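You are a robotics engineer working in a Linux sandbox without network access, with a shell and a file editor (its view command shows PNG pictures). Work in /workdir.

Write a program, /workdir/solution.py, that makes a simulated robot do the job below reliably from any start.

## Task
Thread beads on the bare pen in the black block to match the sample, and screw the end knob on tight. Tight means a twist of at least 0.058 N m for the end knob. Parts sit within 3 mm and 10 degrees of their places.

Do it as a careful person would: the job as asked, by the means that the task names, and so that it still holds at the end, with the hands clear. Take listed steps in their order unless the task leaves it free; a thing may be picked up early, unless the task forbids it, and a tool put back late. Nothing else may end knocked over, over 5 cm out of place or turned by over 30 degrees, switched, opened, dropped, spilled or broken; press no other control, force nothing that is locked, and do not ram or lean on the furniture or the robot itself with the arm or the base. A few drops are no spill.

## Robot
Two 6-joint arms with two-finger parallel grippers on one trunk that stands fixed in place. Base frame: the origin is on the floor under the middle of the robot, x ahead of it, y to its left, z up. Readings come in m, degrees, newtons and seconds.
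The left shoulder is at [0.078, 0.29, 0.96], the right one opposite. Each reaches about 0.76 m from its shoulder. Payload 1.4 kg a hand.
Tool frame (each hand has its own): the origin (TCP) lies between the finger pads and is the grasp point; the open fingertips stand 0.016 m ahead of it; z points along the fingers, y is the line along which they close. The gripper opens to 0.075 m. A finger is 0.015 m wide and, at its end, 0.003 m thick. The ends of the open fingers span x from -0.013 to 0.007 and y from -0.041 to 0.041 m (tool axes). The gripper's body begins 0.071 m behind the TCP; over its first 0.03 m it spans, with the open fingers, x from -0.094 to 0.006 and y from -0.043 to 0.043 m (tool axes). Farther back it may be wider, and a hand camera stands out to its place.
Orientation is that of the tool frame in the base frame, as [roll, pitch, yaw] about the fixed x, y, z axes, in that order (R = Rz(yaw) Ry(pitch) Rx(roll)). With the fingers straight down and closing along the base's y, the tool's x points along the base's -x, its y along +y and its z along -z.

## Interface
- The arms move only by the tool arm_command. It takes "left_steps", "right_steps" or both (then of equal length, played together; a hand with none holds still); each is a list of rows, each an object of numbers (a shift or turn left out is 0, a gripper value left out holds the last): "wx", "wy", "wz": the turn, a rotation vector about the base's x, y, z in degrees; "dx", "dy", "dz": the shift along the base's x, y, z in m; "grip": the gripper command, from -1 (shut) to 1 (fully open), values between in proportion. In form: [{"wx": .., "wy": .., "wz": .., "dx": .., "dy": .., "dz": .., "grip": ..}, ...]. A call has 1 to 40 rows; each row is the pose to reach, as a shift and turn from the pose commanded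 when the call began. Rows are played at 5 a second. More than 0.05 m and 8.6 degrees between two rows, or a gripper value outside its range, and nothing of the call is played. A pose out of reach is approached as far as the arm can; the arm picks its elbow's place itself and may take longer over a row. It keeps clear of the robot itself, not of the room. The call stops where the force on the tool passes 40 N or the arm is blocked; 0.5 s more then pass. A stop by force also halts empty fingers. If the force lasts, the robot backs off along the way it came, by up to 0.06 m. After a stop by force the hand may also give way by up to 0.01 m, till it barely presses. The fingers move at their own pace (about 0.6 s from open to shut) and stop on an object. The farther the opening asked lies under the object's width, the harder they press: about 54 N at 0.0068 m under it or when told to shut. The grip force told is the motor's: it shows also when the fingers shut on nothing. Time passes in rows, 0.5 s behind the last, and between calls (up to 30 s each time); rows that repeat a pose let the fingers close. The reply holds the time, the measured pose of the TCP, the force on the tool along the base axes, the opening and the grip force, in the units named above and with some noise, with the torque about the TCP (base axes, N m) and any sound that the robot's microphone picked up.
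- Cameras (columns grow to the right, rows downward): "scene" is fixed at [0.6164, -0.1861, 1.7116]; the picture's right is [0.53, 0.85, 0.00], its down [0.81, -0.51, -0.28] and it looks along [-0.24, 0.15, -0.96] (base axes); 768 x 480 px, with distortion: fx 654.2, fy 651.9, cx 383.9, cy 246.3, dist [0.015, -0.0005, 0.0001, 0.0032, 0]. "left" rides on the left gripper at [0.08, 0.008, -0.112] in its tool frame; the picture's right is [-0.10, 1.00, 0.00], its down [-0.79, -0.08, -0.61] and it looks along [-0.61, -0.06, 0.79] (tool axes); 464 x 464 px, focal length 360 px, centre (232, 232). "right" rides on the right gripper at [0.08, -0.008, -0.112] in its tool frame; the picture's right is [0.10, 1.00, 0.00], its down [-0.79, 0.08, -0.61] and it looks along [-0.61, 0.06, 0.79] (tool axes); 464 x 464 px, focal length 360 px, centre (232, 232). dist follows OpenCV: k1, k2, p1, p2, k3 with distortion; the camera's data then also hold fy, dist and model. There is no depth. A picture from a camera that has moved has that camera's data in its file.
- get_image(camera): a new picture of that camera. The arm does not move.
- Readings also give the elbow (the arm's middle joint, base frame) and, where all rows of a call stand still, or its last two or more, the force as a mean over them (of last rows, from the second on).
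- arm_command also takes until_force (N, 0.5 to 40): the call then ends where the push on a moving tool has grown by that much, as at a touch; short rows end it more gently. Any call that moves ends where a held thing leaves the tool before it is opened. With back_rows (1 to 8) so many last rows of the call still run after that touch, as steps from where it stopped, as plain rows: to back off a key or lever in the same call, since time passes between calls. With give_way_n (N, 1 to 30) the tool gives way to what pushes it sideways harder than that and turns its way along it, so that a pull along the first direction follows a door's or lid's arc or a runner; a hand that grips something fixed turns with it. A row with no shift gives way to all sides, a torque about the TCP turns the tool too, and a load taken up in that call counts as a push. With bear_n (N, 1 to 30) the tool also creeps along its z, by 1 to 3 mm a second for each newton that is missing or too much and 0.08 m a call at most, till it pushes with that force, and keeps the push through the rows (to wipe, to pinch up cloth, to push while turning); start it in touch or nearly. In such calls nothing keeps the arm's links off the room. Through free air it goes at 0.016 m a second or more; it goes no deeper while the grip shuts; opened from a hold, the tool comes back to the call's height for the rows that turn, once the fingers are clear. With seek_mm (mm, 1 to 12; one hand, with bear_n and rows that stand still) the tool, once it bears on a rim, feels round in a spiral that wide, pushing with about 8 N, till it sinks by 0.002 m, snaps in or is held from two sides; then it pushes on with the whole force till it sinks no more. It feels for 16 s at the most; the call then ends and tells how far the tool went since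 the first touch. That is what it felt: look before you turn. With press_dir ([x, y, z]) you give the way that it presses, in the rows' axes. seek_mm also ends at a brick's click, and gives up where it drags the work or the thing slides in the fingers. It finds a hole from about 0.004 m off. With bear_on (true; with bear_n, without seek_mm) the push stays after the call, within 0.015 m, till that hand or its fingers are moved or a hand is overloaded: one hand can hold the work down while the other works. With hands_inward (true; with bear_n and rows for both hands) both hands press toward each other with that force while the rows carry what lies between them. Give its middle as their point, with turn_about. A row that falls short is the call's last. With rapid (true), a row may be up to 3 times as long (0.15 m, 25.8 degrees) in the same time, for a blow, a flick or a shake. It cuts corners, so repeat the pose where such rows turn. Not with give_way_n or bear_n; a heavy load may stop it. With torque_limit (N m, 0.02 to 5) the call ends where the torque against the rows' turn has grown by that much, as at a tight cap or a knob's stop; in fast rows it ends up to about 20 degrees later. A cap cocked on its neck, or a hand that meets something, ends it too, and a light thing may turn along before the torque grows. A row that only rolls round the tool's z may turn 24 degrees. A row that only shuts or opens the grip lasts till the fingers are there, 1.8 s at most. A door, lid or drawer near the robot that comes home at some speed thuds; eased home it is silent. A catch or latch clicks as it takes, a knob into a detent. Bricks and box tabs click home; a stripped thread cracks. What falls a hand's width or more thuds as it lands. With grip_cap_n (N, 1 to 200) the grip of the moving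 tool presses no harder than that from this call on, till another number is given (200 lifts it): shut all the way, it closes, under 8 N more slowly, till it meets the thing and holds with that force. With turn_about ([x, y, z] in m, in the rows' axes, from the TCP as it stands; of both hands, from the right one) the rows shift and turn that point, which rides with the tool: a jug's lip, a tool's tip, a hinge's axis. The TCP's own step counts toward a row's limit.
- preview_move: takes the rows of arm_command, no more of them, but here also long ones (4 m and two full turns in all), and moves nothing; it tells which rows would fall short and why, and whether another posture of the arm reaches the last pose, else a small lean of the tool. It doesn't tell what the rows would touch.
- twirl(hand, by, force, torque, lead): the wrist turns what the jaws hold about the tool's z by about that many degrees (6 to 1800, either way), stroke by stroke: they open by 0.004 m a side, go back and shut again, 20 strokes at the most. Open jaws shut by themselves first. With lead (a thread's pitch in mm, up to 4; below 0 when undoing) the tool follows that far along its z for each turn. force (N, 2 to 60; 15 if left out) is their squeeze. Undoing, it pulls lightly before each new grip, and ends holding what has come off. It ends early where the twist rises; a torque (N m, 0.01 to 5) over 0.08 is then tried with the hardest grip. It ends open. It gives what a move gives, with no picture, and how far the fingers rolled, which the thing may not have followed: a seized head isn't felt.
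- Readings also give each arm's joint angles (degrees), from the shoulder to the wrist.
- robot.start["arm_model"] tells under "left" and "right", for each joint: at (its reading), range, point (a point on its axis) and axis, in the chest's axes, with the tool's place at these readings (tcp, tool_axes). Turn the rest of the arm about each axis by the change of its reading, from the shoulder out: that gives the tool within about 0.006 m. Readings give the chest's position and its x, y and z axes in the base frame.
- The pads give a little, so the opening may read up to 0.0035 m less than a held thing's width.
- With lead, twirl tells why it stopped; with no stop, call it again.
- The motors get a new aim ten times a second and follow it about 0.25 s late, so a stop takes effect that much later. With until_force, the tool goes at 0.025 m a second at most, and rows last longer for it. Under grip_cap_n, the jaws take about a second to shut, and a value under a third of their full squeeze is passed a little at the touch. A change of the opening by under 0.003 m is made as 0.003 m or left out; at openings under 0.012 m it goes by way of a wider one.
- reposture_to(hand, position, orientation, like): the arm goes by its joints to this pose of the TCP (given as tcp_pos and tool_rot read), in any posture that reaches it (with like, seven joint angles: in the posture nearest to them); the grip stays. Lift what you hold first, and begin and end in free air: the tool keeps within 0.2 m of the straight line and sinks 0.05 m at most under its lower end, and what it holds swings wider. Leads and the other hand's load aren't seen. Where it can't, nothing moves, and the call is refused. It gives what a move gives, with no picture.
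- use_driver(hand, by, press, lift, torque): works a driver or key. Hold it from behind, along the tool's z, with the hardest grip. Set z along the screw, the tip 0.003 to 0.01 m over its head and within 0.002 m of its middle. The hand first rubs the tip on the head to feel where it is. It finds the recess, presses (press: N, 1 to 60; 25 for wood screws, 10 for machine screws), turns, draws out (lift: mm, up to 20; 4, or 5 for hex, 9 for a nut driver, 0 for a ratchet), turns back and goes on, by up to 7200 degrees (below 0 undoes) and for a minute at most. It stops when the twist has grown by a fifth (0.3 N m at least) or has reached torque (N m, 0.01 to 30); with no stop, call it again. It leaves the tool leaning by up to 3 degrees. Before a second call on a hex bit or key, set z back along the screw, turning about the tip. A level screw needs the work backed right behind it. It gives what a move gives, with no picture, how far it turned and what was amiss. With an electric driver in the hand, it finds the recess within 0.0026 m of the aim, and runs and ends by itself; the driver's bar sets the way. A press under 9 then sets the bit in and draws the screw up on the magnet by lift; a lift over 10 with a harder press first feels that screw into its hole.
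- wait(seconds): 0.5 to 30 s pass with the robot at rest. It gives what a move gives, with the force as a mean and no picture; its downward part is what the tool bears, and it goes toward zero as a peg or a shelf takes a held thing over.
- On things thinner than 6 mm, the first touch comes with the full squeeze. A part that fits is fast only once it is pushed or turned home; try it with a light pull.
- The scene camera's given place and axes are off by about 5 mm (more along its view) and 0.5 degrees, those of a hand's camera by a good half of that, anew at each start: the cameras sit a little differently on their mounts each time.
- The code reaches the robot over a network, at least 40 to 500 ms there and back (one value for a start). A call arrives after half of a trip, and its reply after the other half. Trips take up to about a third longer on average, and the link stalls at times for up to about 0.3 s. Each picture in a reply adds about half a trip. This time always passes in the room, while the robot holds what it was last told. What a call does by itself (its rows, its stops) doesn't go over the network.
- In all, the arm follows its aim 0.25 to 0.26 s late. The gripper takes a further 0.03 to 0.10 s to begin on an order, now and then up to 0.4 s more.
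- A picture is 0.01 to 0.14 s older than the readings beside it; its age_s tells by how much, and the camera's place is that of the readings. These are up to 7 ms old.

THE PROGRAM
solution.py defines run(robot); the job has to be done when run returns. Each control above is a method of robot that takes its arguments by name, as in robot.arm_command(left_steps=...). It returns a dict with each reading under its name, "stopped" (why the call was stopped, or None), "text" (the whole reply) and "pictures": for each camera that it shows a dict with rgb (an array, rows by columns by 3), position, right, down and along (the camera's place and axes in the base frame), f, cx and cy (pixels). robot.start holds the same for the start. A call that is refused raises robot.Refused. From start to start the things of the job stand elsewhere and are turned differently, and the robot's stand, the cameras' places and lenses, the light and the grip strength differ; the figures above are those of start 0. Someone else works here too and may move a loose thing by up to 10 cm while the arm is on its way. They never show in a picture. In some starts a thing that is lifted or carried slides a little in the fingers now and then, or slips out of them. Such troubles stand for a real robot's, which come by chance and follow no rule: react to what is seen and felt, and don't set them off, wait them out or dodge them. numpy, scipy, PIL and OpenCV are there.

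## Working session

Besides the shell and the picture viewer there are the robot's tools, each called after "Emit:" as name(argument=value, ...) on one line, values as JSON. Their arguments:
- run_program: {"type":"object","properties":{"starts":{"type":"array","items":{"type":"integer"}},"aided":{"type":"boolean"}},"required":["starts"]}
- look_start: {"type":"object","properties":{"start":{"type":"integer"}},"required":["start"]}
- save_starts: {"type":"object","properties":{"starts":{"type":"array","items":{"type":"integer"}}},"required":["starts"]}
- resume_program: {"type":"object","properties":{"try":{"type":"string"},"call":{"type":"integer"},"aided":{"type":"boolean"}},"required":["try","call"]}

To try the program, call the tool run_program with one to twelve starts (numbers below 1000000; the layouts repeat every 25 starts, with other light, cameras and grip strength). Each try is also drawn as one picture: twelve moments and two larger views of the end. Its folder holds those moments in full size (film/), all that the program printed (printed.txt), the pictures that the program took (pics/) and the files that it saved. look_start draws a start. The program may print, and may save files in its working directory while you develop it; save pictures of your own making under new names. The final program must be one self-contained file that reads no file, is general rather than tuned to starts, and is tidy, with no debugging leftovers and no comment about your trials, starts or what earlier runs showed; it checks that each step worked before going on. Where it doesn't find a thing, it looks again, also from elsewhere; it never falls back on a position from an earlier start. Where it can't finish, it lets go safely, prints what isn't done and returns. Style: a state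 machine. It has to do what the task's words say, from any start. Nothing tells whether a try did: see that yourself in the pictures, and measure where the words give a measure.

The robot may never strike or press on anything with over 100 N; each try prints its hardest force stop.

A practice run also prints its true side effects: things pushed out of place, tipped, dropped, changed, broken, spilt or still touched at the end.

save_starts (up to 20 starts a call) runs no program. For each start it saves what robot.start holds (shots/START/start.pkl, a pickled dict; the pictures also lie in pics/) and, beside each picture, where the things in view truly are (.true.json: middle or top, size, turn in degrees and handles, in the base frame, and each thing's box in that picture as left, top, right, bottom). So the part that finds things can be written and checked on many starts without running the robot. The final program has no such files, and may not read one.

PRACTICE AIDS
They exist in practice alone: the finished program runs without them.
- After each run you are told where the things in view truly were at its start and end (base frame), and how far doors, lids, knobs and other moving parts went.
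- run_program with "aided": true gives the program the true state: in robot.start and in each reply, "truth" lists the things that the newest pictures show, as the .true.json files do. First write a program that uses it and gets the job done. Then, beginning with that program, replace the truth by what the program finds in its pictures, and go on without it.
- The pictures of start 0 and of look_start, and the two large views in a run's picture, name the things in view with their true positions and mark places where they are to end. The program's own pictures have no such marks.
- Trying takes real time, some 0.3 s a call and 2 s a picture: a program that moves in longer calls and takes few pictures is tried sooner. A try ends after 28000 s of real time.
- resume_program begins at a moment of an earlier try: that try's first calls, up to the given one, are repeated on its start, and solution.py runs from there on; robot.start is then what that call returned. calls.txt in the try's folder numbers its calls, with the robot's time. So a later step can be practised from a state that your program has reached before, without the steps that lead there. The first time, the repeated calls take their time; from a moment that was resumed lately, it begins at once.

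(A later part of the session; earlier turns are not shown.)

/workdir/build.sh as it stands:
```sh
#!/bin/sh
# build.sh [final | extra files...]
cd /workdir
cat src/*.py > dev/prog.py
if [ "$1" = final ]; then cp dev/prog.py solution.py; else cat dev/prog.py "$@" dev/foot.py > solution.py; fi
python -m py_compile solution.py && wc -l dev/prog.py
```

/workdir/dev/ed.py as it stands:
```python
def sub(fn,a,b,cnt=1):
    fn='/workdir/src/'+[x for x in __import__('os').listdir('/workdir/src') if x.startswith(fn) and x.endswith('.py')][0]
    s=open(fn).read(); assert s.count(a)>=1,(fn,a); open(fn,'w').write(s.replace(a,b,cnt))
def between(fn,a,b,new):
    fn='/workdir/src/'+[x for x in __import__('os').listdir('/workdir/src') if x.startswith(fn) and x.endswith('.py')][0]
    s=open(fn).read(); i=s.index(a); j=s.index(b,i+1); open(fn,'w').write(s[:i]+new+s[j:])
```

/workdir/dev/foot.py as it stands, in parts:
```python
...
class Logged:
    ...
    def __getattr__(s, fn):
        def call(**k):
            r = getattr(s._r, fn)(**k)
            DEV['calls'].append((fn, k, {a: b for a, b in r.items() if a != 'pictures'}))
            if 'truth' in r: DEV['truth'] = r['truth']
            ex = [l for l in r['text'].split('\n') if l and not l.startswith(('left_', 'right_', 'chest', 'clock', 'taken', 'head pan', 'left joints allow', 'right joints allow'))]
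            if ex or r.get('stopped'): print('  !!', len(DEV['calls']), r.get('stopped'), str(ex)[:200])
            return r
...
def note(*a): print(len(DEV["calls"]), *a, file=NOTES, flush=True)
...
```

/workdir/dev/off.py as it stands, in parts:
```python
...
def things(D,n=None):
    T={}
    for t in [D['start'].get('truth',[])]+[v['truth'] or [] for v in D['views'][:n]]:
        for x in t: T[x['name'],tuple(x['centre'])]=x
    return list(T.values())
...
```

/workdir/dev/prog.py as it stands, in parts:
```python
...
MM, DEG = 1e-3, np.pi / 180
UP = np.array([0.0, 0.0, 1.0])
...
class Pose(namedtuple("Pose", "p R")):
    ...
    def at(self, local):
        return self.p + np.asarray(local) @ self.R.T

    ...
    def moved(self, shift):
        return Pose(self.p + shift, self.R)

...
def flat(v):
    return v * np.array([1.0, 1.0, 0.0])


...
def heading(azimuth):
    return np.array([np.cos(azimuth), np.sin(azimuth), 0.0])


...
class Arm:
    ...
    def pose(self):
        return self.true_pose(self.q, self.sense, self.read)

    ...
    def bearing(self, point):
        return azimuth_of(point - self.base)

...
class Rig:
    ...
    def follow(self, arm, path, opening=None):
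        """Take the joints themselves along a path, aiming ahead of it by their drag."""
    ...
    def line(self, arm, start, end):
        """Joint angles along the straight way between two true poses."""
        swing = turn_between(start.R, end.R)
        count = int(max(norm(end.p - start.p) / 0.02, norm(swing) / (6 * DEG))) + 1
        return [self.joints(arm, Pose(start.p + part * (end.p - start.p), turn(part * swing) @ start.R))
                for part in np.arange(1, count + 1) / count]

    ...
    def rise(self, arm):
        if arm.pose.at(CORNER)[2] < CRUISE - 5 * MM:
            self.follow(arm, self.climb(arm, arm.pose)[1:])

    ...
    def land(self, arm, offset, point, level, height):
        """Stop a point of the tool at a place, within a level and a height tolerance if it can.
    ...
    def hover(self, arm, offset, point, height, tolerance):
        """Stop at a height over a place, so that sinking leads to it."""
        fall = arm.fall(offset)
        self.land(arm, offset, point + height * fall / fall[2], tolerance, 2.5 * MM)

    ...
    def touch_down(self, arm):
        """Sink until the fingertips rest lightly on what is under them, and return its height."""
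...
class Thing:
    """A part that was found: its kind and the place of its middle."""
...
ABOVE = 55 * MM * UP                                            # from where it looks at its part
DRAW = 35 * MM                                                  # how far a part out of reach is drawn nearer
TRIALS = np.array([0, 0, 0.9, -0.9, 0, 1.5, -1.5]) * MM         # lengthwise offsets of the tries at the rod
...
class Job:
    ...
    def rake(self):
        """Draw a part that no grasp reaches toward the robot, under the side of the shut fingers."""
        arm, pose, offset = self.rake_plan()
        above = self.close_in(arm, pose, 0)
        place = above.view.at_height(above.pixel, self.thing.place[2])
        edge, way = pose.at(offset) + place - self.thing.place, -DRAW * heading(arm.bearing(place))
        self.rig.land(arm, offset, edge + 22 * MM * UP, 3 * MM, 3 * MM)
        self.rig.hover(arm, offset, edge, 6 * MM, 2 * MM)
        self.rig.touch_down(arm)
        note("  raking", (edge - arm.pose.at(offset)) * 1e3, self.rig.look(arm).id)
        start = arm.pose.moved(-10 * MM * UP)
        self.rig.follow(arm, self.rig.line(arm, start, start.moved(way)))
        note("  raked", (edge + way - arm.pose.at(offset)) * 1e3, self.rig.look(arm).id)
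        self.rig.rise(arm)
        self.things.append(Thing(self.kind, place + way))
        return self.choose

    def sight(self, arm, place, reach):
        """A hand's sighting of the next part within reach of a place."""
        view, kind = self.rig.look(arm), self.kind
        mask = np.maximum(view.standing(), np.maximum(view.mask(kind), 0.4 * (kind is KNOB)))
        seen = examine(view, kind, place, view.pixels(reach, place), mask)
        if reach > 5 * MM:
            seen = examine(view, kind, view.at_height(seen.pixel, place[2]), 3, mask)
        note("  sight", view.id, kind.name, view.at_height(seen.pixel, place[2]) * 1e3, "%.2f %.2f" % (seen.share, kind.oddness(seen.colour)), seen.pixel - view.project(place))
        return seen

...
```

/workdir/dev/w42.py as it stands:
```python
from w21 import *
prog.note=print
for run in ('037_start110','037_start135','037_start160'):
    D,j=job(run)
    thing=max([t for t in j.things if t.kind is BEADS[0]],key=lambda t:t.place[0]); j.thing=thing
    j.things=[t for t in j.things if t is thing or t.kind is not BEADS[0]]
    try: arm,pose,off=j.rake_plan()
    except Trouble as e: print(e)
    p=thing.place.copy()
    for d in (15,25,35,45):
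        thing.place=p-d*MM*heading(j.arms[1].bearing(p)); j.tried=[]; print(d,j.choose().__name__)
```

```bash
cd /workdir; sed -i "s/'head pan', /'head pan', 'stops so far', /" dev/foot.py; for s in 110 135 160; do echo == $s; cat runs/038_start$s/notes.txt | grep -v 'stops so far' | cut -c1-150 | head -48; done
```

```text
== 110
58   rake right 2.43171901947319 [ 21.8  82.4  40.7   5.3 106.  107. ]
61   sight 26 gold [733.6 -49.1 744. ] 1.00 0.32 [1.6 0.2]
62     land [-1.2 -1.6 -5. ] [-0.  -1.1  0. ]
63     land [-1.7 -1.9 -7.5] [ 0.1 -1.1  0. ]
64     land [ 0.5 -0.5 -0.3] [ 0.6 -0.5  0. ]
65     land [1.  0.6 4.2] [-0.1  0.1  0. ]
66     land [-0.5  1.3  1. ] [-0.7  1.2  0. ]
67     touch 0.75 747.2 [-1.4, -0.4, 1.3]
68     touch 0.30 744.7 [-5.1, -2.3, 4.1]
69     touch 0.32 744.3 [-7.6, -3.2, 2.9]
70   raking [-2.6  0.5  4. ] 27
72   raked [-10.   -1.6   1.1] 28
73   chose [700.8 -61.3 744. ] right -20.0 51.0 34.800000000000004
75   sight 29 gold [712.4 -58.4 744. ] 0.86 0.47 [ 3.6 14.3]
76     land [ 4.2 -0.5  5.5] [ 2.7 -1.2  0. ]
76 ## pick: a place is out of the right arm's reach
103   chose [711.1 -57.8 744. ] right 19.999999999999996 54.0 34.800000000000004
106   sight 40 gold [711.1 -58.1 744. ] 1.00 0.42 [-0.7 -0.3]
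107     land [ 0.7 -2.1 -2.8] [ 1.5 -1.9  0. ]
108     land [-1.  -0.9 -3.2] [-0.1 -0.6  0. ]
109     land [-0.4  0.1  1.4] [-0.9  0.   0. ]
110     touch 0.21 739.2 [8.9, 3.1, 1.1]
111   sight 41 gold [705.7 -62.3 743.2] 1.00 0.74 [ 2. -2.]
112     land [-1.8 -0.2 -6.1] [0.  0.4 0. ]
113     land [-1.2  0.5 -0.3] [-1.1  0.5  0. ]
125 ## not done: threading the gold, threading the purple, threading the white, threading the pink, threading the teal, threading the gold, threading 
125 ## calls 125 views 42 real 123 cpu 14 rss 295 (-1, -1) (-1, -1)
== 135
58   rake right 2.9385833136448753 [  19.2   83.8   37.6    7.9   68.8 -103.4]
61   sight 26 gold [732.5 -46.  744. ] 1.00 0.17 [-3.4  2.5]
62     land [-2.6  0.1 -4.5] [-1.4  0.5  0. ]
63     land [ 0.8  0.4 -0. ] [0.9 0.4 0. ]
64     land [ 0.1 -0.9 -0.4] [ 0.2 -0.9  0. ]
65     touch 0.97 746.3 [-0.8, -0.5, 2.2]
66     touch 0.30 744.5 [-6.4, -1.8, 4.2]
67     touch 0.62 744.5 [2.0, 0.5, 1.5]
68   raking [-2.7 -2.4  3.8] 27
70   raked [-10.5  -6.5   1.2] 28
71   chose [699.8 -58.3 744. ] right -20.0 51.0 34.800000000000004
74   sight 29 gold [714.6 -56.4 744. ] 0.47 0.44 [ 0.1 17.3]
74 ## pick: the gold is no longer where it was
101   chose [713.6 -54.9 744. ] right 20.000000000000004 54.0 34.800000000000004
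104   sight 40 gold [713.8 -54.4 744. ] 1.00 0.53 [0.4 0.5]
105     land [-0.3 -2.4 -2.7] [ 0.4 -2.2  0. ]
106     land [ 0.8 -0.4  0.2] [ 0.7 -0.4  0. ]
107     touch 0.41 739.6 [-4.1, -0.9, 1.8]
108     touch 0.36 739.2 [-9.3, -2.1, 4.1]
109   sight 41 gold [705.2 -61.  743.2] 0.89 0.61 [ 3.4 -2.1]
110     land [-2.1 -0.9 -5.6] [-0.4 -0.3  0. ]
111     land [-0.7  0.5 -2.1] [-0.   0.7  0. ]
112     land [-0.3  0.7  0.1] [-0.3  0.7  0. ]
123 ## not done: threading the gold, threading the purple, threading the white, threading the pink, threading the teal, threading the gold, threading 
123 ## calls 123 views 42 real 123 cpu 14 rss 294 (-1, -1) (-1, -1)
== 160
58   rake right 2.668458592046264 [ 21.8  82.7  40.2   5.4 106.1 107.1]
61   sight 26 gold [733.1 -48.7 744. ] 1.00 0.20 [ 1.1 -0.4]
62     land [ 0.7 -2.5 -2.9] [ 1.4 -2.2  0. ]
63     land [ 0.1 -0.8 -0.7] [ 0.3 -0.7  0. ]
64     touch 0.77 746.8 [1.9, 0.4, 1.6]
65     touch 0.31 745.4 [-7.6, -3.2, 3.1]
66     touch 0.11 745.2 [-3.3, -1.3, 2.9]
67   raking [-1.4 -1.2  3.2] 27
69   raked [-8.7 -3.1  0.6] 28
70   chose [700.3 -60.9 744. ] right -20.0 51.0 34.800000000000004
72   sight 29 gold [710.8 -57.2 744. ] 0.81 0.46 [ 5.1 12.7]
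73     land [-0.4 -3.3 -6.9] [ 1.3 -2.4  0. ]
74     land [ 1.1 -0.4  5.2] [-0.3 -1.1  0. ]
75     land [-0.8  0.8 -2.8] [-0.1  1.2  0. ]
76     land [ 0.6 -0.2  3.6] [-0.5 -0.7  0. ]
77     land [-0.5 -1.  -1.7] [-0.  -0.8  0. ]
78     touch 0.72 739.9 [5.7, 2.8, 2.0]
79     touch 1.23 739.4 [-1.2, -0.5, 2.5]
80   sight 30 gold [708.2 -55.9 743.4] 0.88 0.68 [ 3.7 -0.7]
81     land [-0.1 -1.6 -3.2] [ 0.8 -1.1  0. ]
82     land [-1.3 -0.3 -1.9] [-0.7 -0.   0. ]
83     land [-1.1 -2.  -4.7] [ 0.3 -1.4  0. ]
84 ## pick: the right arm stopped: stopped in row 3 (right hand): the force on the tool passed its limit at 40 N (the readings are from after the stop
111   chose [710.5 -57.1 744. ] right 20.000000000000004 54.0 34.800000000000004
114   sight 41 gold [710.4 -55.4 744. ] 1.00 0.50 [2.8 1.5]
115     land [-0.3 -0.4 -2.5] [ 0.4 -0.2  0. ]
116     land [ 0.1 -1.4 -0.8] [ 0.3 -1.3  0. ]
117     touch 1.03 739.9 [-4.3, -2.2, 2.9]
118     touch 0.61 739.8 [0.4, -0.3, 4.0]
119   sight 42 gold [702.6 -61.9 743.8] 0.95 0.64 [ 2.  -1.9]
120     land [-0.3  0.2 -4. ] [0.9 0.6 0. ]
121     land [-0.3  0.7  0.7] [-0.5  0.7  0. ]
133 ## not done: threading the gold, threading the purple, threading the white, threading the pink, threading the teal, threading the gold, threading 
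133 ## calls 133 views 43 real 123 cpu 14 rss 295 (-1, -1) (-1, -1)
```

```bash
cd /workdir/dev; cat > e16.py <<'E'
from ed import *
between('g','        edge, way = pose.at(offset)','    def sight(self','''        edge = pose.at(offset) + place - self.thing.place
        self.rig.land(arm, offset, edge + 22 * MM * UP, 3 * MM, 3 * MM)
        self.rig.hover(arm, offset, edge, 6 * MM, 2 * MM)
        self.rig.touch_down(arm)
        start, pressed = arm.pose, arm.pose.moved(-10 * MM * UP)
        way = -(DRAW + 10 * MM) * heading(arm.bearing(place))       # the pressing hand trails by the excess
        self.rig.follow(arm, self.rig.line(arm, pressed, pressed.moved(way)))
        self.things.append(Thing(self.kind, place + flat(arm.pose.at(offset) - start.at(offset))))
        note("  raked", (arm.pose.at(offset) - start.at(offset)) * 1e3)
        self.rig.rise(arm)
        return self.choose

''')
sub('g','DRAW = 35 * MM','DRAW = 40 * MM')
E
python e16.py; cd ..; ./build.sh; cd dev; python w42.py | grep -i -e rake -e reach
```

```text
1619 dev/prog.py
  rake right 2.6218969226575988 [  19.19   83.15   38.78    7.49   68.79 -103.51]
  rake right 2.8642064432034986 [  19.23   83.79   37.73    7.84   68.74 -103.32]
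  rake right 2.5564427206709843 [  19.21   82.86   39.44    7.03   68.73 -103.35]
```

Emit:
run_program(starts=[110,135,160,185,113,125,128,130,131,132,133,138], aided=true)

```text
start 110: the program ran to its end; ended at 2159 s after 720 calls; force stops 0; side effects: none; picture: runs/039_start110/film.png
truly, at the start (base frame, m): gold spacer bead middle [0.733, -0.039, 0.744], turned -95.0 degrees; purple round bead middle [0.38, 0.067, 0.747], turned 104.0 degrees; white faceted bead middle [0.482, 0.04, 0.745], turned -123.0 degrees; pink melon bead middle [0.469, -0.022, 0.748], turned -44.0 degrees; teal round bead middle [0.371, -0.079, 0.747], turned 6.0 degrees; gold spacer bead middle [0.661, 0.0, 0.744], turned -124.0 degrees; end knob middle [0.416, -0.056, 0.748], turned -157.0 degrees; pin board middle [0.529, -0.12, 0.747], turned -90.0 degrees; pin board middle [0.529, 0.14, 0.747], turned -90.0 degrees; blue faceted bead middle [0.555, -0.12, 0.755], turned -90.0 degrees; bare pen middle [0.561, 0.01, 0.822], turned -90.0 degrees; pen block middle [0.561, 0.01, 0.764], turned -90.0 degrees; yellow round bead middle [0.607, 0.14, 0.757], turned -90.0 degrees; sample stand middle [0.605, 0.252, 0.823], turned -51.0 degrees; sliding lid middle [0.516, 0.412, 0.749], turned 0.0 degrees
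truly, at the end (base frame, m): gold spacer bead middle [0.56, 0.011, 0.887], turned -104.0 degrees; purple round bead middle [0.56, 0.011, 0.835], turned 99.0 degrees; white faceted bead middle [0.561, 0.012, 0.847], turned -123.0 degrees; pink melon bead middle [0.561, 0.011, 0.86], turned -86.0 degrees; teal round bead middle [0.561, 0.011, 0.876], turned 3.0 degrees; gold spacer bead middle [0.56, 0.012, 0.824], turned -105.0 degrees; end knob middle [0.561, 0.012, 0.898], turned 111.0 degrees
sample: gold, purple, white, pink, teal, gold, knob
the gold is on the rod
the purple is on the rod
the white is on the rod
pick: the fingers do not hold the pink
the pink is on the rod
the teal is on the rod
pick: the gold is no longer where it was
the gold is on the rod
the knob is on the rod
done: the beads match the sample and the knob is tight
calls 720 views 113 real 1058 cpu 35 rss 306 (-1, -1) (-1, -1)

start 135: the program ran to its end; ended at 2039 s after 698 calls; force stops 0; side effects: none; picture: runs/039_start135/film.png
truly, at the start (base frame, m): gold spacer bead middle [0.734, -0.038, 0.744], turned -95.0 degrees; purple round bead middle [0.38, 0.067, 0.747], turned 104.0 degrees; white faceted bead middle [0.482, 0.04, 0.745], turned -123.0 degrees; pink melon bead middle [0.469, -0.022, 0.748], turned -44.0 degrees; teal round bead middle [0.371, -0.079, 0.747], turned 6.0 degrees; gold spacer bead middle [0.661, 0.0, 0.744], turned -124.0 degrees; end knob middle [0.416, -0.056, 0.748], turned -157.0 degrees; pin board middle [0.529, 0.14, 0.747], turned -90.0 degrees; pin board middle [0.529, -0.12, 0.747], turned -90.0 degrees; bare pen middle [0.561, 0.01, 0.822], turned -90.0 degrees; blue faceted bead middle [0.555, -0.12,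 0.755], turned -90.0 degrees; pen block middle [0.561, 0.01, 0.764], turned -90.0 degrees; yellow round bead middle [0.607, 0.14, 0.757], turned -90.0 degrees; sample stand middle [0.605, 0.252, 0.823], turned -50.0 degrees; sliding lid middle [0.516, 0.412, 0.749], turned 0.0 degrees
truly, at the end (base frame, m): gold spacer bead middle [0.552, 0.018, 0.887], turned 120.0 degrees; purple round bead middle [0.552, 0.018, 0.835], turned 81.0 degrees; white faceted bead middle [0.552, 0.018, 0.847], turned -143.0 degrees; pink melon bead middle [0.552, 0.018, 0.86], turned -61.0 degrees; teal round bead middle [0.552, 0.018, 0.876], turned -21.0 degrees; gold spacer bead middle [0.552, 0.018, 0.824], turned -142.0 degrees; end knob middle [0.552, 0.018, 0.898], turned 113.0 degrees
sample: gold, purple, white, pink, teal, gold, knob
the gold is on the rod
the purple is on the rod
the white is on the rod
the pink is on the rod
the teal is on the rod
the gold is on the rod
the knob is on the rod
  !! 649 stopped in row 22 (left hand): the held thing left the tool; the commanded pose is now the measured one ['stopped in row 22 (left hand): the held thing left the tool; the commanded pose is now the measured one']
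screw: the left arm stopped: stopped in row 22 (left hand): the held thing left the tool; the commanded pose is now the measured one
done: the beads match the sample and the knob is tight
calls 698 views 109 real 1045 cpu 32 rss 307 (-1, -1) (-1, -1)

start 160: the program ran to its end; ended at 2182 s after 800 calls; force stops 0; side effects: none; picture: runs/039_start160/film.png
truly, at the start (base frame, m): gold spacer bead middle [0.734, -0.038, 0.744], turned -95.0 degrees; purple round bead middle [0.38, 0.067, 0.747], turned 104.0 degrees; white faceted bead middle [0.482, 0.04, 0.745], turned -123.0 degrees; pink melon bead middle [0.469, -0.022, 0.748], turned -44.0 degrees; teal round bead middle [0.371, -0.079, 0.747], turned 6.0 degrees; gold spacer bead middle [0.661, 0.0, 0.744], turned -124.0 degrees; end knob middle [0.416, -0.056, 0.748], turned -157.0 degrees; pin board middle [0.529, 0.14, 0.747], turned -90.0 degrees; bare pen middle [0.561, 0.01, 0.822], turned -90.0 degrees; pin board middle [0.529, -0.12, 0.747], turned -90.0 degrees; pen block middle [0.561, 0.01, 0.764], turned -90.0 degrees; blue faceted bead middle [0.555, -0.12, 0.755], turned -90.0 degrees; yellow round bead middle [0.607, 0.14, 0.757], turned -90.0 degrees; sample stand middle [0.605, 0.252, 0.823], turned -50.0 degrees; sliding lid middle [0.516, 0.412, 0.749], turned 0.0 degrees
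truly, at the end (base frame, m): gold spacer bead middle [0.561, 0.01, 0.887], turned -100.0 degrees; purple round bead middle [0.561, 0.01, 0.835], turned 109.0 degrees; white faceted bead middle [0.561, 0.01, 0.847], turned -151.0 degrees; pink melon bead middle [0.561, 0.01, 0.86], turned -32.0 degrees; teal round bead middle [0.561, 0.01, 0.876], turned 12.0 degrees; gold spacer bead middle [0.561, 0.01, 0.824], turned -115.0 degrees; end knob middle [0.561, 0.011, 0.898], turned 137.0 degrees
sample: gold, purple, white, pink, teal, gold, knob
the gold is on the rod
align: the part does not line up with the rod
the purple is on the rod
pick: the white is no longer where it was
the white is on the rod
the pink is on the rod
the teal is on the rod
pick: the gold is no longer where it was
the gold is on the rod
the knob is on the rod
done: the beads match the sample and the knob is tight
calls 800 views 131 real 1085 cpu 36 rss 309 (-1, -1) (-1, -1)

start 185: the program ran to its end; ended at 2162 s after 725 calls; force stops 0; side effects: none; picture: runs/039_start185/film.png
truly, at the start (base frame, m): gold spacer bead middle [0.734, -0.038, 0.744], turned -95.0 degrees; purple round bead middle [0.38, 0.067, 0.747], turned 104.0 degrees; white faceted bead middle [0.482, 0.04, 0.745], turned -123.0 degrees; pink melon bead middle [0.469, -0.022, 0.748], turned -44.0 degrees; teal round bead middle [0.371, -0.079, 0.747], turned 6.0 degrees; gold spacer bead middle [0.661, 0.0, 0.744], turned -124.0 degrees; end knob middle [0.416, -0.056, 0.748], turned -157.0 degrees; pin board middle [0.529, -0.12, 0.747], turned -90.0 degrees; blue faceted bead middle [0.555, -0.12, 0.755], turned -90.0 degrees; bare pen middle [0.561, 0.01, 0.822], turned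 -90.0 degrees; pin board middle [0.529, 0.14, 0.747], turned -90.0 degrees; pen block middle [0.561, 0.01, 0.764], turned -90.0 degrees; yellow round bead middle [0.607, 0.14, 0.757], turned -90.0 degrees
truly, at the end (base frame, m): gold spacer bead middle [0.56, 0.01, 0.887], turned -31.0 degrees; purple round bead middle [0.56, 0.01, 0.835], turned 83.0 degrees; white faceted bead middle [0.56, 0.01, 0.847], turned -138.0 degrees; pink melon bead middle [0.56, 0.01, 0.86], turned -58.0 degrees; teal round bead middle [0.56, 0.01, 0.876], turned -56.0 degrees; gold spacer bead middle [0.56, 0.01, 0.824], turned -131.0 degrees; end knob middle [0.56, 0.01, 0.898], turned -5.0 degrees
sample: gold, purple, white, pink, teal, gold, knob
the gold is on the rod
the purple is on the rod
the white is on the rod
the pink is on the rod
the teal is on the rod
the gold is on the rod
the knob is on the rod
done: the beads match the sample and the knob is tight
calls 725 views 98 real 1112 cpu 29 rss 307 (-1, -1) (-1, -1)

start 113: the program ran to its end; ended at 1752 s after 588 calls; force stops 0; side effects: none; picture: runs/039_start113/film.png
truly, at the start (base frame, m): gold spacer bead middle [0.578, -0.008, 0.744], turned -93.0 degrees; purple round bead middle [0.381, -0.073, 0.747], turned 55.0 degrees; white faceted bead middle [0.43, -0.034, 0.745], turned 94.0 degrees; pink melon bead middle [0.623, -0.112, 0.748], turned 12.0 degrees; teal round bead middle [0.389, 0.025, 0.747], turned 72.0 degrees; gold spacer bead middle [0.461, 0.037, 0.744], turned 102.0 degrees; end knob middle [0.326, -0.06, 0.748], turned -46.0 degrees; pin board middle [0.479, -0.17, 0.747], turned -90.0 degrees; bare pen middle [0.511, -0.04, 0.822], turned -90.0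 degrees; blue faceted bead middle [0.505, -0.17, 0.755], turned -90.0 degrees; pin board middle [0.479, 0.09, 0.747], turned -90.0 degrees; pen block middle [0.511, -0.04, 0.764], turned -90.0 degrees; yellow round bead middle [0.557, 0.09, 0.757], turned -90.0 degrees; sliding lid middle [0.466, 0.362, 0.749], turned 0.0 degrees; sample stand middle [0.64, 0.119, 0.823], turned -73.0 degrees
truly, at the end (base frame, m): gold spacer bead middle [0.512, -0.04, 0.887], turned -79.0 degrees; purple round bead middle [0.512, -0.04, 0.835], turned 44.0 degrees; white faceted bead middle [0.512, -0.04, 0.847], turned 73.0 degrees; pink melon bead middle [0.512, -0.04, 0.86], turned 45.0 degrees; teal round bead middle [0.512, -0.04, 0.876], turned 46.0 degrees; gold spacer bead middle [0.511, -0.04, 0.824], turned 119.0 degrees; end knob middle [0.512, -0.04, 0.898], turned -158.0 degrees
sample: gold, purple, white, pink, teal, gold, knob
the gold is on the rod
the purple is on the rod
the white is on the rod
the pink is on the rod
the teal is on the rod
the gold is on the rod
the knob is on the rod
done: the beads match the sample and the knob is tight
calls 588 views 93 real 907 cpu 28 rss 305 (-1, -1) (-1, -1)

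start 125: the program ran to its end; ended at 1827 s after 609 calls; force stops 0; side effects: none; picture: runs/039_start125/film.png
truly, at the start (base frame, m): gold spacer bead middle [0.407, 0.001, 0.744], turned -122.0 degrees; purple round bead middle [0.354, 0.098, 0.747], turned -84.0 degrees; white faceted bead middle [0.394, 0.229, 0.745], turned 21.0 degrees; pink melon bead middle [0.329, -0.196, 0.748], turned -31.0 degrees; teal round bead middle [0.395, 0.051, 0.747], turned 113.0 degrees; gold spacer bead middle [0.665, 0.108, 0.744], turned -4.0 degrees; end knob middle [0.351, -0.078, 0.748], turned -58.0 degrees; sample stand middle [0.487, 0.229, 0.823], turned -76.0 degrees; pin board middle [0.479, 0.14, 0.747], turned -90.0 degrees; pin board middle [0.479, -0.12, 0.747], turned -90.0 degrees; bare pen middle [0.511, 0.01, 0.822], turned -90.0 degrees; blue faceted bead middle [0.505, -0.12, 0.755], turned -90.0 degrees; pen block middle [0.511, 0.01, 0.764], turned -90.0 degrees; yellow round bead middle [0.557, 0.14, 0.757], turned -90.0 degrees; sliding lid middle [0.466, 0.412, 0.749], turned 0.0 degrees
truly, at the end (base frame, m): gold spacer bead middle [0.511, 0.009, 0.824], turned -140.0 degrees; purple round bead middle [0.511, 0.009, 0.835], turned -109.0 degrees; white faceted bead middle [0.511, 0.01, 0.847], turned -27.0 degrees; pink melon bead middle [0.511, 0.009, 0.86], turned -28.0 degrees; teal round bead middle [0.511, 0.009, 0.876], turned 90.0 degrees; gold spacer bead middle [0.511, 0.009, 0.887], turned -50.0 degrees; end knob middle [0.511, 0.01, 0.898], turned -126.0 degrees
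sample: gold, purple, white, pink, teal, gold, knob
the gold is on the rod
the purple is on the rod
the white is on the rod
the pink is on the rod
the teal is on the rod
pick: the gold is no longer where it was
the gold is on the rod
the knob is on the rod
done: the beads match the sample and the knob is tight
calls 609 views 98 real 954 cpu 32 rss 305 (-1, -1) (-1, -1)

start 128: the program ran to its end; ended at 1767 s after 626 calls; force stops 0; side effects: none; picture: runs/039_start128/film.png
truly, at the start (base frame, m): gold spacer bead middle [0.586, -0.136, 0.744], turned -146.0 degrees; purple round bead middle [0.538, 0.203, 0.747], turned 83.0 degrees; white faceted bead middle [0.439, -0.036, 0.745], turned 118.0 degrees; pink melon bead middle [0.443, 0.07, 0.748], turned 35.0 degrees; teal round bead middle [0.41, 0.029, 0.747], turned 28.0 degrees; gold spacer bead middle [0.489, -0.034, 0.744], turned 12.0 degrees; end knob middle [0.525, 0.027, 0.748], turned -166.0 degrees; pin board middle [0.416, 0.19, 0.747], turned -45.0 degrees; bare pen middle [0.531, 0.121, 0.822], turned -45.0 degrees; yellow round bead middle [0.472, 0.245, 0.757], turned -45.0 degrees; pen block middle [0.531, 0.121, 0.764], turned -45.0 degrees; sample stand middle [0.475, 0.35, 0.823], turned -49.0 degrees; pin board middle [0.6, 0.006, 0.747], turned -45.0 degrees; blue faceted bead middle [0.619, 0.025, 0.755], turned -45.0 degrees
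truly, at the end (base frame, m): gold spacer bead middle [0.532, 0.119, 0.887], turned 173.0 degrees; purple round bead middle [0.531, 0.12, 0.835], turned 11.0 degrees; white faceted bead middle [0.532, 0.12, 0.847], turned 94.0 degrees; pink melon bead middle [0.532, 0.119, 0.86], turned -2.0 degrees; teal round bead middle [0.532, 0.119, 0.876], turned -6.0 degrees; gold spacer bead middle [0.531, 0.12, 0.824], turned -14.0 degrees; end knob middle [0.531, 0.119, 0.898], turned 81.0 degrees
sample: gold, purple, white, pink, teal, gold, knob
the gold is on the rod
pick: the fingers do not hold the purple
the purple is on the rod
the white is on the rod
the pink is on the rod
the teal is on the rod
the gold is on the rod
the knob is on the rod
done: the beads match the sample and the knob is tight
calls 626 views 107 real 941 cpu 31 rss 304 (-1, -1) (-1, -1)

start 130: the program ran to its end; ended at 1697 s after 584 calls; force stops 0; side effects: none; picture: runs/039_start130/film.png
truly, at the start (base frame, m): gold spacer bead middle [0.312, 0.256, 0.744], turned 74.0 degrees; purple round bead middle [0.34, 0.06, 0.747], turned 3.0 degrees; white faceted bead middle [0.564, -0.025, 0.745], turned 15.0 degrees; pink melon bead middle [0.243, -0.045, 0.748], turned -62.0 degrees; teal round bead middle [0.518, -0.003, 0.747], turned -174.0 degrees; gold spacer bead middle [0.383, 0.019, 0.744], turned -133.0 degrees; end knob middle [0.48, -0.144, 0.748], turned 179.0 degrees; bare pen middle [0.461, 0.06, 0.822], turned -90.0 degrees; pin board middle [0.429, 0.19, 0.747], turned -90.0 degrees; pen block middle [0.461, 0.06, 0.764], turned -90.0 degrees; sample stand middle [0.411, 0.319, 0.823], turned -62.0 degrees; pin board middle [0.429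, -0.07, 0.747], turned -90.0 degrees; blue faceted bead middle [0.455, -0.07, 0.755], turned -90.0 degrees; yellow round bead middle [0.507, 0.19, 0.757], turned -90.0 degrees; sliding lid middle [0.416, 0.462, 0.749], turned 0.0 degrees
truly, at the end (base frame, m): gold spacer bead middle [0.461, 0.061, 0.887], turned 75.0 degrees; purple round bead middle [0.461, 0.061, 0.835], turned -11.0 degrees; white faceted bead middle [0.461, 0.061, 0.847], turned 43.0 degrees; pink melon bead middle [0.461, 0.061, 0.86], turned -38.0 degrees; teal round bead middle [0.461, 0.061, 0.876], turned 156.0 degrees; gold spacer bead middle [0.461, 0.061, 0.824], turned -145.0 degrees; end knob middle [0.461, 0.061, 0.898], turned 88.0 degrees
sample: gold, purple, white, pink, teal, gold, knob
the gold is on the rod
the purple is on the rod
the white is on the rod
the pink is on the rod
pick: the fingers do not hold the teal
the teal is on the rod
the gold is on the rod
the knob is on the rod
done: the beads match the sample and the knob is tight
calls 584 views 99 real 940 cpu 33 rss 304 (-1, -1) (-1, -1)

start 131: the program ran to its end; ended at 1904 s after 683 calls; force stops 0; side effects: none; picture: runs/039_start131/film.png
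truly, at the start (base frame, m): gold spacer bead middle [0.436, 0.107, 0.744], turned 61.0 degrees; purple round bead middle [0.338, 0.128, 0.747], turned 28.0 degrees; white faceted bead middle [0.359, 0.07, 0.745], turned 133.0 degrees; pink melon bead middle [0.411, -0.137, 0.748], turned 125.0 degrees; teal round bead middle [0.314, -0.113, 0.747], turned 179.0 degrees; gold spacer bead middle [0.544, -0.015, 0.744], turned -180.0 degrees; end knob middle [0.353, -0.007, 0.748], turned -10.0 degrees; bare pen middle [0.511, 0.06, 0.822], turned -90.0 degrees; pin board middle [0.479, -0.07, 0.747], turned -90.0 degrees; pin board middle [0.479, 0.19, 0.747], turned -90.0 degrees; blue faceted bead middle [0.505, -0.07, 0.755], turned -90.0 degrees; pen block middle [0.511, 0.06, 0.764], turned -90.0 degrees; sample stand middle [0.525, 0.276, 0.823], turned -95.0 degrees; yellow round bead middle [0.557, 0.19, 0.757], turned -90.0 degrees; sliding lid middle [0.466, 0.462, 0.749], turned 0.0 degrees
truly, at the end (base frame, m): gold spacer bead middle [0.512, 0.059, 0.887], turned 67.0 degrees; purple round bead middle [0.511, 0.059, 0.835], turned 26.0 degrees; white faceted bead middle [0.511, 0.059, 0.847], turned 134.0 degrees; pink melon bead middle [0.511, 0.059, 0.86], turned 118.0 degrees; teal round bead middle [0.512, 0.059, 0.876], turned 174.0 degrees; gold spacer bead middle [0.511, 0.059, 0.824], turned 167.0 degrees; end knob middle [0.512, 0.059, 0.898], turned -90.0 degrees
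sample: gold, purple, white, pink, teal, gold, knob
the gold is on the rod
the purple is on the rod
the white is on the rod
pick: the pink is no longer where it was
the pink is on the rod
the teal is on the rod
the gold is on the rod
the knob is on the rod
done: the beads match the sample and the knob is tight
calls 683 views 116 real 981 cpu 35 rss 303 (-1, -1) (-1, -1)

start 132: the program ran to its end; ended at 1838 s after 609 calls; force stops 0; side effects: none; picture: runs/039_start132/film.png
truly, at the start (base frame, m): gold spacer bead middle [0.652, -0.031, 0.744], turned -115.0 degrees; purple round bead middle [0.438, -0.063, 0.747], turned 80.0 degrees; white faceted bead middle [0.368, 0.166, 0.745], turned 50.0 degrees; pink melon bead middle [0.541, -0.262, 0.748], turned -140.0 degrees; teal round bead middle [0.355, -0.054, 0.747], turned 56.0 degrees; gold spacer bead middle [0.401, 0.036, 0.744], turned -142.0 degrees; end knob middle [0.325, -0.117, 0.748], turned -27.0 degrees; bare pen middle [0.511, -0.04, 0.822], turned -90.0 degrees; pin board middle [0.479, -0.17, 0.747], turned -90.0 degrees; blue faceted bead middle [0.505, -0.17, 0.755], turned -90.0 degrees; pen block middle [0.511, -0.04, 0.764], turned -90.0 degrees; pin board middle [0.479, 0.09, 0.747], turned -90.0 degrees; yellow round bead middle [0.557, 0.09, 0.757], turned -90.0 degrees; sample stand middle [0.59, 0.204, 0.823], turned -71.0 degrees; sliding lid middle [0.466, 0.362, 0.749], turned 0.0 degrees
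truly, at the end (base frame, m): gold spacer bead middle [0.508, -0.033, 0.887], turned -134.0 degrees; purple round bead middle [0.507, -0.033, 0.835], turned 92.0 degrees; white faceted bead middle [0.508, -0.033, 0.847], turned 36.0 degrees; pink melon bead middle [0.508, -0.033, 0.86], turned -104.0 degrees; teal round bead middle [0.508, -0.033, 0.876], turned 56.0 degrees; gold spacer bead middle [0.507, -0.032, 0.824], turned -143.0 degrees; end knob middle [0.507, -0.033, 0.898], turned -104.0 degrees
sample: gold, purple, white, pink, teal, gold, knob
the gold is on the rod
the purple is on the rod
the white is on the rod
the pink is on the rod
the teal is on the rod
pick: the gold is no longer where it was
the gold is on the rod
the knob is on the rod
done: the beads match the sample and the knob is tight
calls 609 views 100 real 953 cpu 32 rss 304 (-1, -1) (-1, -1)

start 133: the program ran to its end; ended at 1962 s after 610 calls; force stops 0; side effects: none; picture: runs/039_start133/film.png
truly, at the start (base frame, m): gold spacer bead middle [0.33, -0.266, 0.744], turned -60.0 degrees; purple round bead middle [0.361, -0.303, 0.747], turned 173.0 degrees; white faceted bead middle [0.262, -0.255, 0.745], turned -122.0 degrees; pink melon bead middle [0.336, -0.146, 0.748], turned 110.0 degrees; teal round bead middle [0.2, -0.429, 0.747], turned 66.0 degrees; gold spacer bead middle [0.412, -0.032, 0.744], turned -76.0 degrees; end knob middle [0.286, -0.177, 0.748], turned -48.0 degrees; blue faceted bead middle [0.343, -0.371, 0.755], turned -135.0 degrees; pin board middle [0.324, -0.353, 0.747], turned -135.0 degrees; bare pen middle [0.439, -0.284, 0.822], turned -135.0 degrees; pen block middle [0.439, -0.284, 0.764], turned -135.0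 degrees; pin board middle [0.508, -0.169, 0.747], turned -135.0 degrees; yellow round bead middle [0.564, -0.224, 0.757], turned -135.0 degrees
truly, at the end (base frame, m): gold spacer bead middle [0.435, -0.284, 0.887], turned -34.0 degrees; purple round bead middle [0.435, -0.283, 0.835], turned -133.0 degrees; white faceted bead middle [0.435, -0.284, 0.847], turned -161.0 degrees; pink melon bead middle [0.435, -0.283, 0.86], turned 132.0 degrees; teal round bead middle [0.435, -0.284, 0.876], turned 148.0 degrees; gold spacer bead middle [0.435, -0.283, 0.824], turned -57.0 degrees; end knob middle [0.434, -0.283, 0.898], turned -149.0 degrees
sample: gold, purple, white, pink, teal, gold, knob
the gold is on the rod
the purple is on the rod
the white is on the rod
the pink is on the rod
the teal is on the rod
the gold is on the rod
the knob is on the rod
done: the beads match the sample and the knob is tight
calls 610 views 93 real 992 cpu 28 rss 306 (-1, -1) (-1, -1)

start 138: the program ran to its end; ended at 1879 s after 619 calls; force stops 0; side effects: none; picture: runs/039_start138/film.png
truly, at the start (base frame, m): gold spacer bead middle [0.578, -0.008, 0.744], turned -93.0 degrees; purple round bead middle [0.381, -0.073, 0.747], turned 55.0 degrees; white faceted bead middle [0.43, -0.034, 0.745], turned 94.0 degrees; pink melon bead middle [0.623, -0.112, 0.748], turned 12.0 degrees; teal round bead middle [0.389, 0.025, 0.747], turned 72.0 degrees; gold spacer bead middle [0.461, 0.037, 0.744], turned 102.0 degrees; end knob middle [0.326, -0.06, 0.748], turned -46.0 degrees; bare pen middle [0.511, -0.04, 0.822], turned -90.0 degrees; pin board middle [0.479, -0.17, 0.747], turned -90.0 degrees; blue faceted bead middle [0.505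, -0.17, 0.755], turned -90.0 degrees; pen block middle [0.511, -0.04, 0.764], turned -90.0 degrees; pin board middle [0.479, 0.09, 0.747], turned -90.0 degrees; yellow round bead middle [0.557, 0.09, 0.757], turned -90.0 degrees; sliding lid middle [0.466, 0.362, 0.749], turned 0.0 degrees; sample stand middle [0.64, 0.119, 0.823], turned -73.0 degrees
truly, at the end (base frame, m): gold spacer bead middle [0.512, -0.04, 0.887], turned -79.0 degrees; purple round bead middle [0.512, -0.04, 0.835], turned 44.0 degrees; white faceted bead middle [0.512, -0.04, 0.847], turned 88.0 degrees; pink melon bead middle [0.512, -0.04, 0.86], turned 46.0 degrees; teal round bead middle [0.512, -0.04, 0.876], turned 47.0 degrees; gold spacer bead middle [0.511, -0.04, 0.824], turned 119.0 degrees; end knob middle [0.512, -0.04, 0.898], turned -153.0 degrees
sample: gold, purple, white, pink, teal, gold, knob
the gold is on the rod
the purple is on the rod
pick: the fingers do not hold the white
the white is on the rod
the pink is on the rod
the teal is on the rod
the gold is on the rod
the knob is on the rod
done: the beads match the sample and the knob is tight
calls 619 views 103 real 1023 cpu 33 rss 307 (-1, -1) (-1, -1)
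```

```bash
cd /workdir; for s in 110 135 160 185 113 125 128 130 131 132 133 138; do echo -n "$s: "; grep -E '^[0-9]+ stroke' runs/039_start$s/notes.txt | awk '{printf "%s ", $5}' | rev | cut -c1-75 | rev; echo " n=$(grep -cE '^[0-9]+ stroke' runs/039_start$s/notes.txt)"; done; grep -B14 -A12 'screw: the' runs/039_start135/notes.txt | cut -c1-130; for s in 110 128 130 138; do echo == $s; grep -B12 'do not hold' runs/039_start$s/notes.txt | cut -c1-130; done
```

```text
110:  n=37
135:  n=36
160:  n=36
185:  n=43
113:  n=37
125:  n=35
128:  n=35
130:  n=35
131:  n=35
132:  n=36
133:  n=36
138:  n=36
628     land [ 0.9 -1.3  2.2] [ 0.8 -1.2  0. ]
629     land [-0.4 -0.5  0.6] [-0.4 -0.4  0. ]
630   grip [ 0.4  0.9 -2.7] 12.9 13.8
633 stroke 34 twist 0.08 [-5.  -0.8 -2.7]
636     land [ 2.3  1.3 -6.1] [2.8 0.9 0. ]
637     land [ 0.3  1.2 -0.7] [0.4 1.1 0. ]
638   grip [-1.2  0.2 -2.2] 13.299999999999999 13.5
641 stroke 35 twist 0.08 [-5.8 -0.4 -2.1]
644     land [ 2.9  1.8 -4.4] [3.3 1.5 0. ]
645     land [ 2.  -0.7  0.2] [ 2.  -0.7  0. ]
646     land [-0.7 -0.6 -2.4] [-0.6 -0.8  0. ]
647     land [ 0.  -0.5 -0.2] [ 0.  -0.5  0. ]
648   grip [ 0.4  1.4 -1.1] 12.9 13.8
649 ##   !! 649 stopped in row 22 (left hand): the held thing left the tool; the commanded pose is now the measured one ['stopped 
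649 ## screw: the left arm stopped: stopped in row 22 (left hand): the held thing left the tool; the commanded pose is now the mea
676   stroke left 40.0 [ 35. -35.]
679   seated 106 gold [-0.1  3.4 -0.5] 0.79
680     land [ 1.   2.8 -8.2] [1.5 2.3 0. ]
681     land [-0.3  0.5  4.9] [-0.8  0.9  0. ]
682     land [-0.4  0.7 -1.7] [-0.3  0.6  0. ]
683     land [ 0.7 -0.   2.4] [0.5 0.2 0. ]
684     land [ 0.3  0.2 -0.7] [0.4 0.1 0. ]
685   grip [-0.8  0.5 -1.9] 13.299999999999999 12.7
688 stroke 36 twist 0.08 [ 0.1 -0.1 -2. ]
696   stack [('gold', np.float64(0.75)), ('purple', np.float64(0.97)), ('white', np.float64(0.9)), ('pink', np.float64(1.0)), ('te
698 ## done: the beads match the sample and the knob is tight
698 ## calls 698 views 109 real 1045 cpu 32 rss 307 (-1, -1) (-1, -1)
== 110
169   chose [468.4 -30.  748.5] right 0.0 45.0 42.6
173   sight 54 pink [469.6 -29.3 748.5] 0.98 0.04 [-0.5  2. ]
174     land [ 0.2 -1.7 -1.1] [ 0.5 -1.4  0. ]
175     land [ 0.5 -1.2 -0.5] [ 0.7 -1.   0. ]
176     touch 0.58 740.9 [-2.4, -1.1, 3.1]
177     touch 0.12 739.8 [-4.8, -4.7, 7.0]
178   sight 55 pink [466.8 -26.4 748.3] 0.22 3.46 [10.1  0.2]
179     land [-0.  -2.4 -1. ] [ 0.4 -2.1  0. ]
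180     land [ 1.1  0.2 -0.5] [1.3 0.4 0. ]
181     land [ 0.8 -0.3 -1.1] [ 1.2 -0.   0. ]
182     land [0.2 0.2 1. ] [-0.2 -0.1  0. ]
183     land [-0.8  0.2 -0.3] [-0.7  0.3  0. ]
184 ## pick: the fingers do not hold the pink
== 128
86   sunk [ -0.3  -1.7 -14.6]
90   seated 35 gold [-1.7  0.5 -1.7] 0.68
90 ## the gold is on the rod
90   chose [525.9 205.6 747. ] left 0.0 35.0 37.8
93   sight 36 purple [527.  205.4 747. ] 1.00 0.29 [0.  1.8]
94     land [-0.8  1.2 -0.9] [-0.5  1.2  0. ]
95     land [ 0.7 -1.5  0.2] [ 0.6 -1.5  0. ]
96     touch 0.71 738.8 [-1.4, 0.2, 2.5]
97     touch 0.06 737.7 [-5.2, 1.7, 4.8]
98   sight 37 purple [518.6 204.1 744.7] 0.00 2.68 [-9.8 -9.8]
99     land [-0.3  0.7 -1.3] [0.3 0.5 0. ]
100     land [-0.  -0.7 -0.6] [ 0.2 -0.8  0. ]
101 ## pick: the fingers do not hold the purple
== 130
172   sunk [ -3.5   2.4 -13.1]
176   seated 59 pink [-2.8  0.2  1.1] 0.91
176 ## the pink is on the rod
176   chose [521.3  -2.4 747. ] right 20.000000000000004 40.0 37.8
179   sight 60 teal [521.4  -1.8 747. ] 1.00 0.32 [0.7 1. ]
180     land [ 0.2 -1.3 -1.4] [ 0.7 -1.   0. ]
181     land [0.9 0.3 0.2] [0.8 0.3 0. ]
182     touch 0.47 740.2 [-3.6, -1.8, 2.7]
183     touch 0.09 739.3 [-3.9, -1.5, 5.5]
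184   sight 61 teal [521.   -0.7 746.3] 0.00 1.78 [2.6 0.1]
185     land [-0.3 -0.4 -2.1] [0.5 0.1 0. ]
186     land [-0.5  0.4 -0. ] [-0.5  0.4  0. ]
187 ## pick: the fingers do not hold the teal
== 138
140   sunk [ -0.5   0.9 -13.3]
144   seated 47 purple [-1.9  0.3 -0.6] 0.79
144 ## the purple is on the rod
144   chose [429.7 -34.1 745. ] left 0.0 40.0 38.00000000000001
147   sight 48 white [430.9 -34.  745. ] 1.00 0.09 [2.2 0.9]
148     land [ 0.6  2.3 -1.9] [1.2 1.8 0. ]
149     land [ 0.6 -0.3  1.1] [0.3 0.1 0. ]
150     touch 0.28 740.5 [-2.9, 3.1, 4.0]
151     touch 0.02 740.0 [-3.5, 2.9, 5.6]
152   sight 49 white [430.3 -33.2 745. ] 0.14 1.94 [ 0.4 -0.7]
153     land [-0.1  2.5 -1.9] [0.4 2.  0. ]
154     land [-0.5  0.3  0.5] [-0.6  0.5  0. ]
155 ## pick: the fingers do not hold the whitebash: rev: command not found
bash: rev: command not found
bash: rev: command not found
bash: rev: command not found
bash: rev: command not found
bash: rev: command not found
bash: rev: command not found
bash: rev: command not found
bash: rev: command not found
bash: rev: command not found
bash: rev: command not found
bash: rev: command not found
bash: rev: command not found
bash: rev: command not found
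bash: rev: command not found
bash: rev: command not found
bash: rev: command not found
bash: rev: command not found
bash: rev: command not found
bash: rev: command not found
bash: rev: command not found
bash: rev: command not found
bash: rev: command not found
bash: rev: command not found
```

```bash
cd /workdir; for s in 110 135 160 185 113 125 128 130 131 132 133 138; do echo -n "$s: "; grep -E '^[0-9]+ stroke' runs/039_start$s/notes.txt | tail -14 | awk '{printf "%s ", $5}'; echo " n=$(grep -cE '^[0-9]+ stroke' runs/039_start$s/notes.txt) $(grep -E '^[0-9]+ +stroke [lr]' runs/039_start$s/notes.txt | head -1)"; done; grep -E 'stroke|grip' runs/039_start185/notes.txt | tail -30
```

```text
110: 0.01 -0.03 0.00 -0.03 0.01 -0.06 0.03 -0.05 0.04 0.05 0.08 0.10 0.08 0.12  n=37 386   stroke left 40.0 [ 35. -35.]
135: -0.01 0.01 -0.01 0.05 -0.02 0.02 -0.06 0.00 0.05 0.04 0.06 0.08 0.08 0.08  n=36 335   stroke left 40.0 [ 35. -35.]
160: -0.03 0.01 0.00 0.02 -0.03 0.04 0.00 0.02 -0.02 0.02 0.12 0.12 0.11 0.16  n=36 455   stroke left 40.0 [ 35. -35.]
185: 0.02 0.02 0.06 0.04 0.15 0.17 0.02 0.24 0.20 0.00 0.16 0.20 0.13 0.17  n=43 333   stroke left 40.0 [ 35. -35.]
113: -0.01 -0.03 0.04 0.01 0.01 0.06 0.02 0.02 0.04 0.04 0.11 0.08 0.15 0.18  n=37 298   stroke right 40.0 [ 35. -35.]
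125: 0.04 0.06 -0.01 0.02 0.01 0.02 0.00 -0.05 -0.01 0.05 0.08 0.09 0.13 0.13  n=35 311   stroke left 40.0 [ 35. -35.]
128: 0.02 0.05 -0.01 0.00 0.01 0.04 0.01 0.00 0.00 -0.01 0.07 0.10 0.07 0.06  n=35 349   stroke left 40.0 [ 35. -35.]
130: 0.01 -0.02 -0.03 -0.01 -0.01 -0.02 -0.03 0.04 0.01 0.01 0.07 0.08 0.10 0.09  n=35 303   stroke left 40.0 [ 35. -35.]
131: 0.00 0.00 0.01 0.02 0.03 -0.01 0.00 0.05 0.02 0.05 0.09 0.09 0.12 0.15  n=35 384   stroke left 40.0 [ 35. -35.]
132: 0.03 -0.01 0.07 -0.01 0.04 0.02 -0.01 0.03 0.03 0.05 0.09 0.10 0.11 0.10  n=36 318   stroke right 40.0 [ 35. -35.]
133: -0.02 -0.01 0.03 0.01 0.01 -0.03 0.00 -0.05 0.03 0.05 0.09 0.10 0.07 0.10  n=36 318   stroke right 40.0 [ 35. -35.]
138: -0.02 -0.04 -0.02 0.00 -0.05 -0.03 0.05 0.05 0.02 0.02 0.08 0.09 0.16 0.18  n=36 340   stroke right 40.0 [ 35. -35.]
585   grip [-0.6 -0.3 -0.9] 13.2 13.0
588 stroke 29 twist -0.03 [-1.8 -0.8 -1.3]
593   grip [ 0.3 -0.8 -1.3] 13.2 13.8
596 stroke 30 twist 0.02 [-1.7 -1.1 -1.7]
602   grip [ 1.  -0.5 -1.1] 13.2 13.5
605 stroke 31 twist 0.02 [-1.3 -2.6 -1.4]
610   grip [ 0.4 -0.5 -0.7] 13.2 13.5
613 stroke 32 twist 0.06 [-0.6 -2.  -0.7]
623   grip [-0.1  0.5 -0.8] 13.2 13.8
626 stroke 33 twist 0.04 [-0.9 -0.5 -1.5]
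632   grip [-0.4  0.7 -1.1] 13.2 13.6
635 stroke 34 twist 0.15 [ 0.5 -1.1 -0.8]
640   grip [ 0.5  0.6 -0.7] 13.2 12.3
643 stroke 35 twist 0.17 [-1.  -0.1 -1.6]
650   grip [ 0.   0.5 -3.3] 13.2 11.2
653 stroke 36 twist 0.02 [-1.1 -0.5 -2.7]
658   grip [-0.1 -0.2 -0.1] 13.0 12.9
661 stroke 37 twist 0.24 [-0.5 -1.  -0.6]
668   grip [-0.6  0.7 -1.9] 13.0 13.4
671 stroke 38 twist 0.20 [-1.5 -0.3 -2.1]
679   grip [-0.6  0.1 -2.7] 13.2 14.4
682 stroke 39 twist 0.00 [-1.2 -1.1 -2.7]
687   grip [-0.3  0.7  0.1] 13.2 14.1
690 stroke 40 twist 0.16 [-1.  -1.2 -0.6]
695   grip [ 0.2 -0.8 -0.7] 13.2 11.1
698 stroke 41 twist 0.20 [-1.  -1.2 -1.6]
703   grip [ 0.6  0.2 -0.7] 13.2 13.8
706 stroke 42 twist 0.13 [-1.2 -1.7 -1.1]
712   grip [-0.7 -0.2 -1.1] 13.2 13.9
715 stroke 43 twist 0.17 [-0.5 -0.2 -1.1]
```

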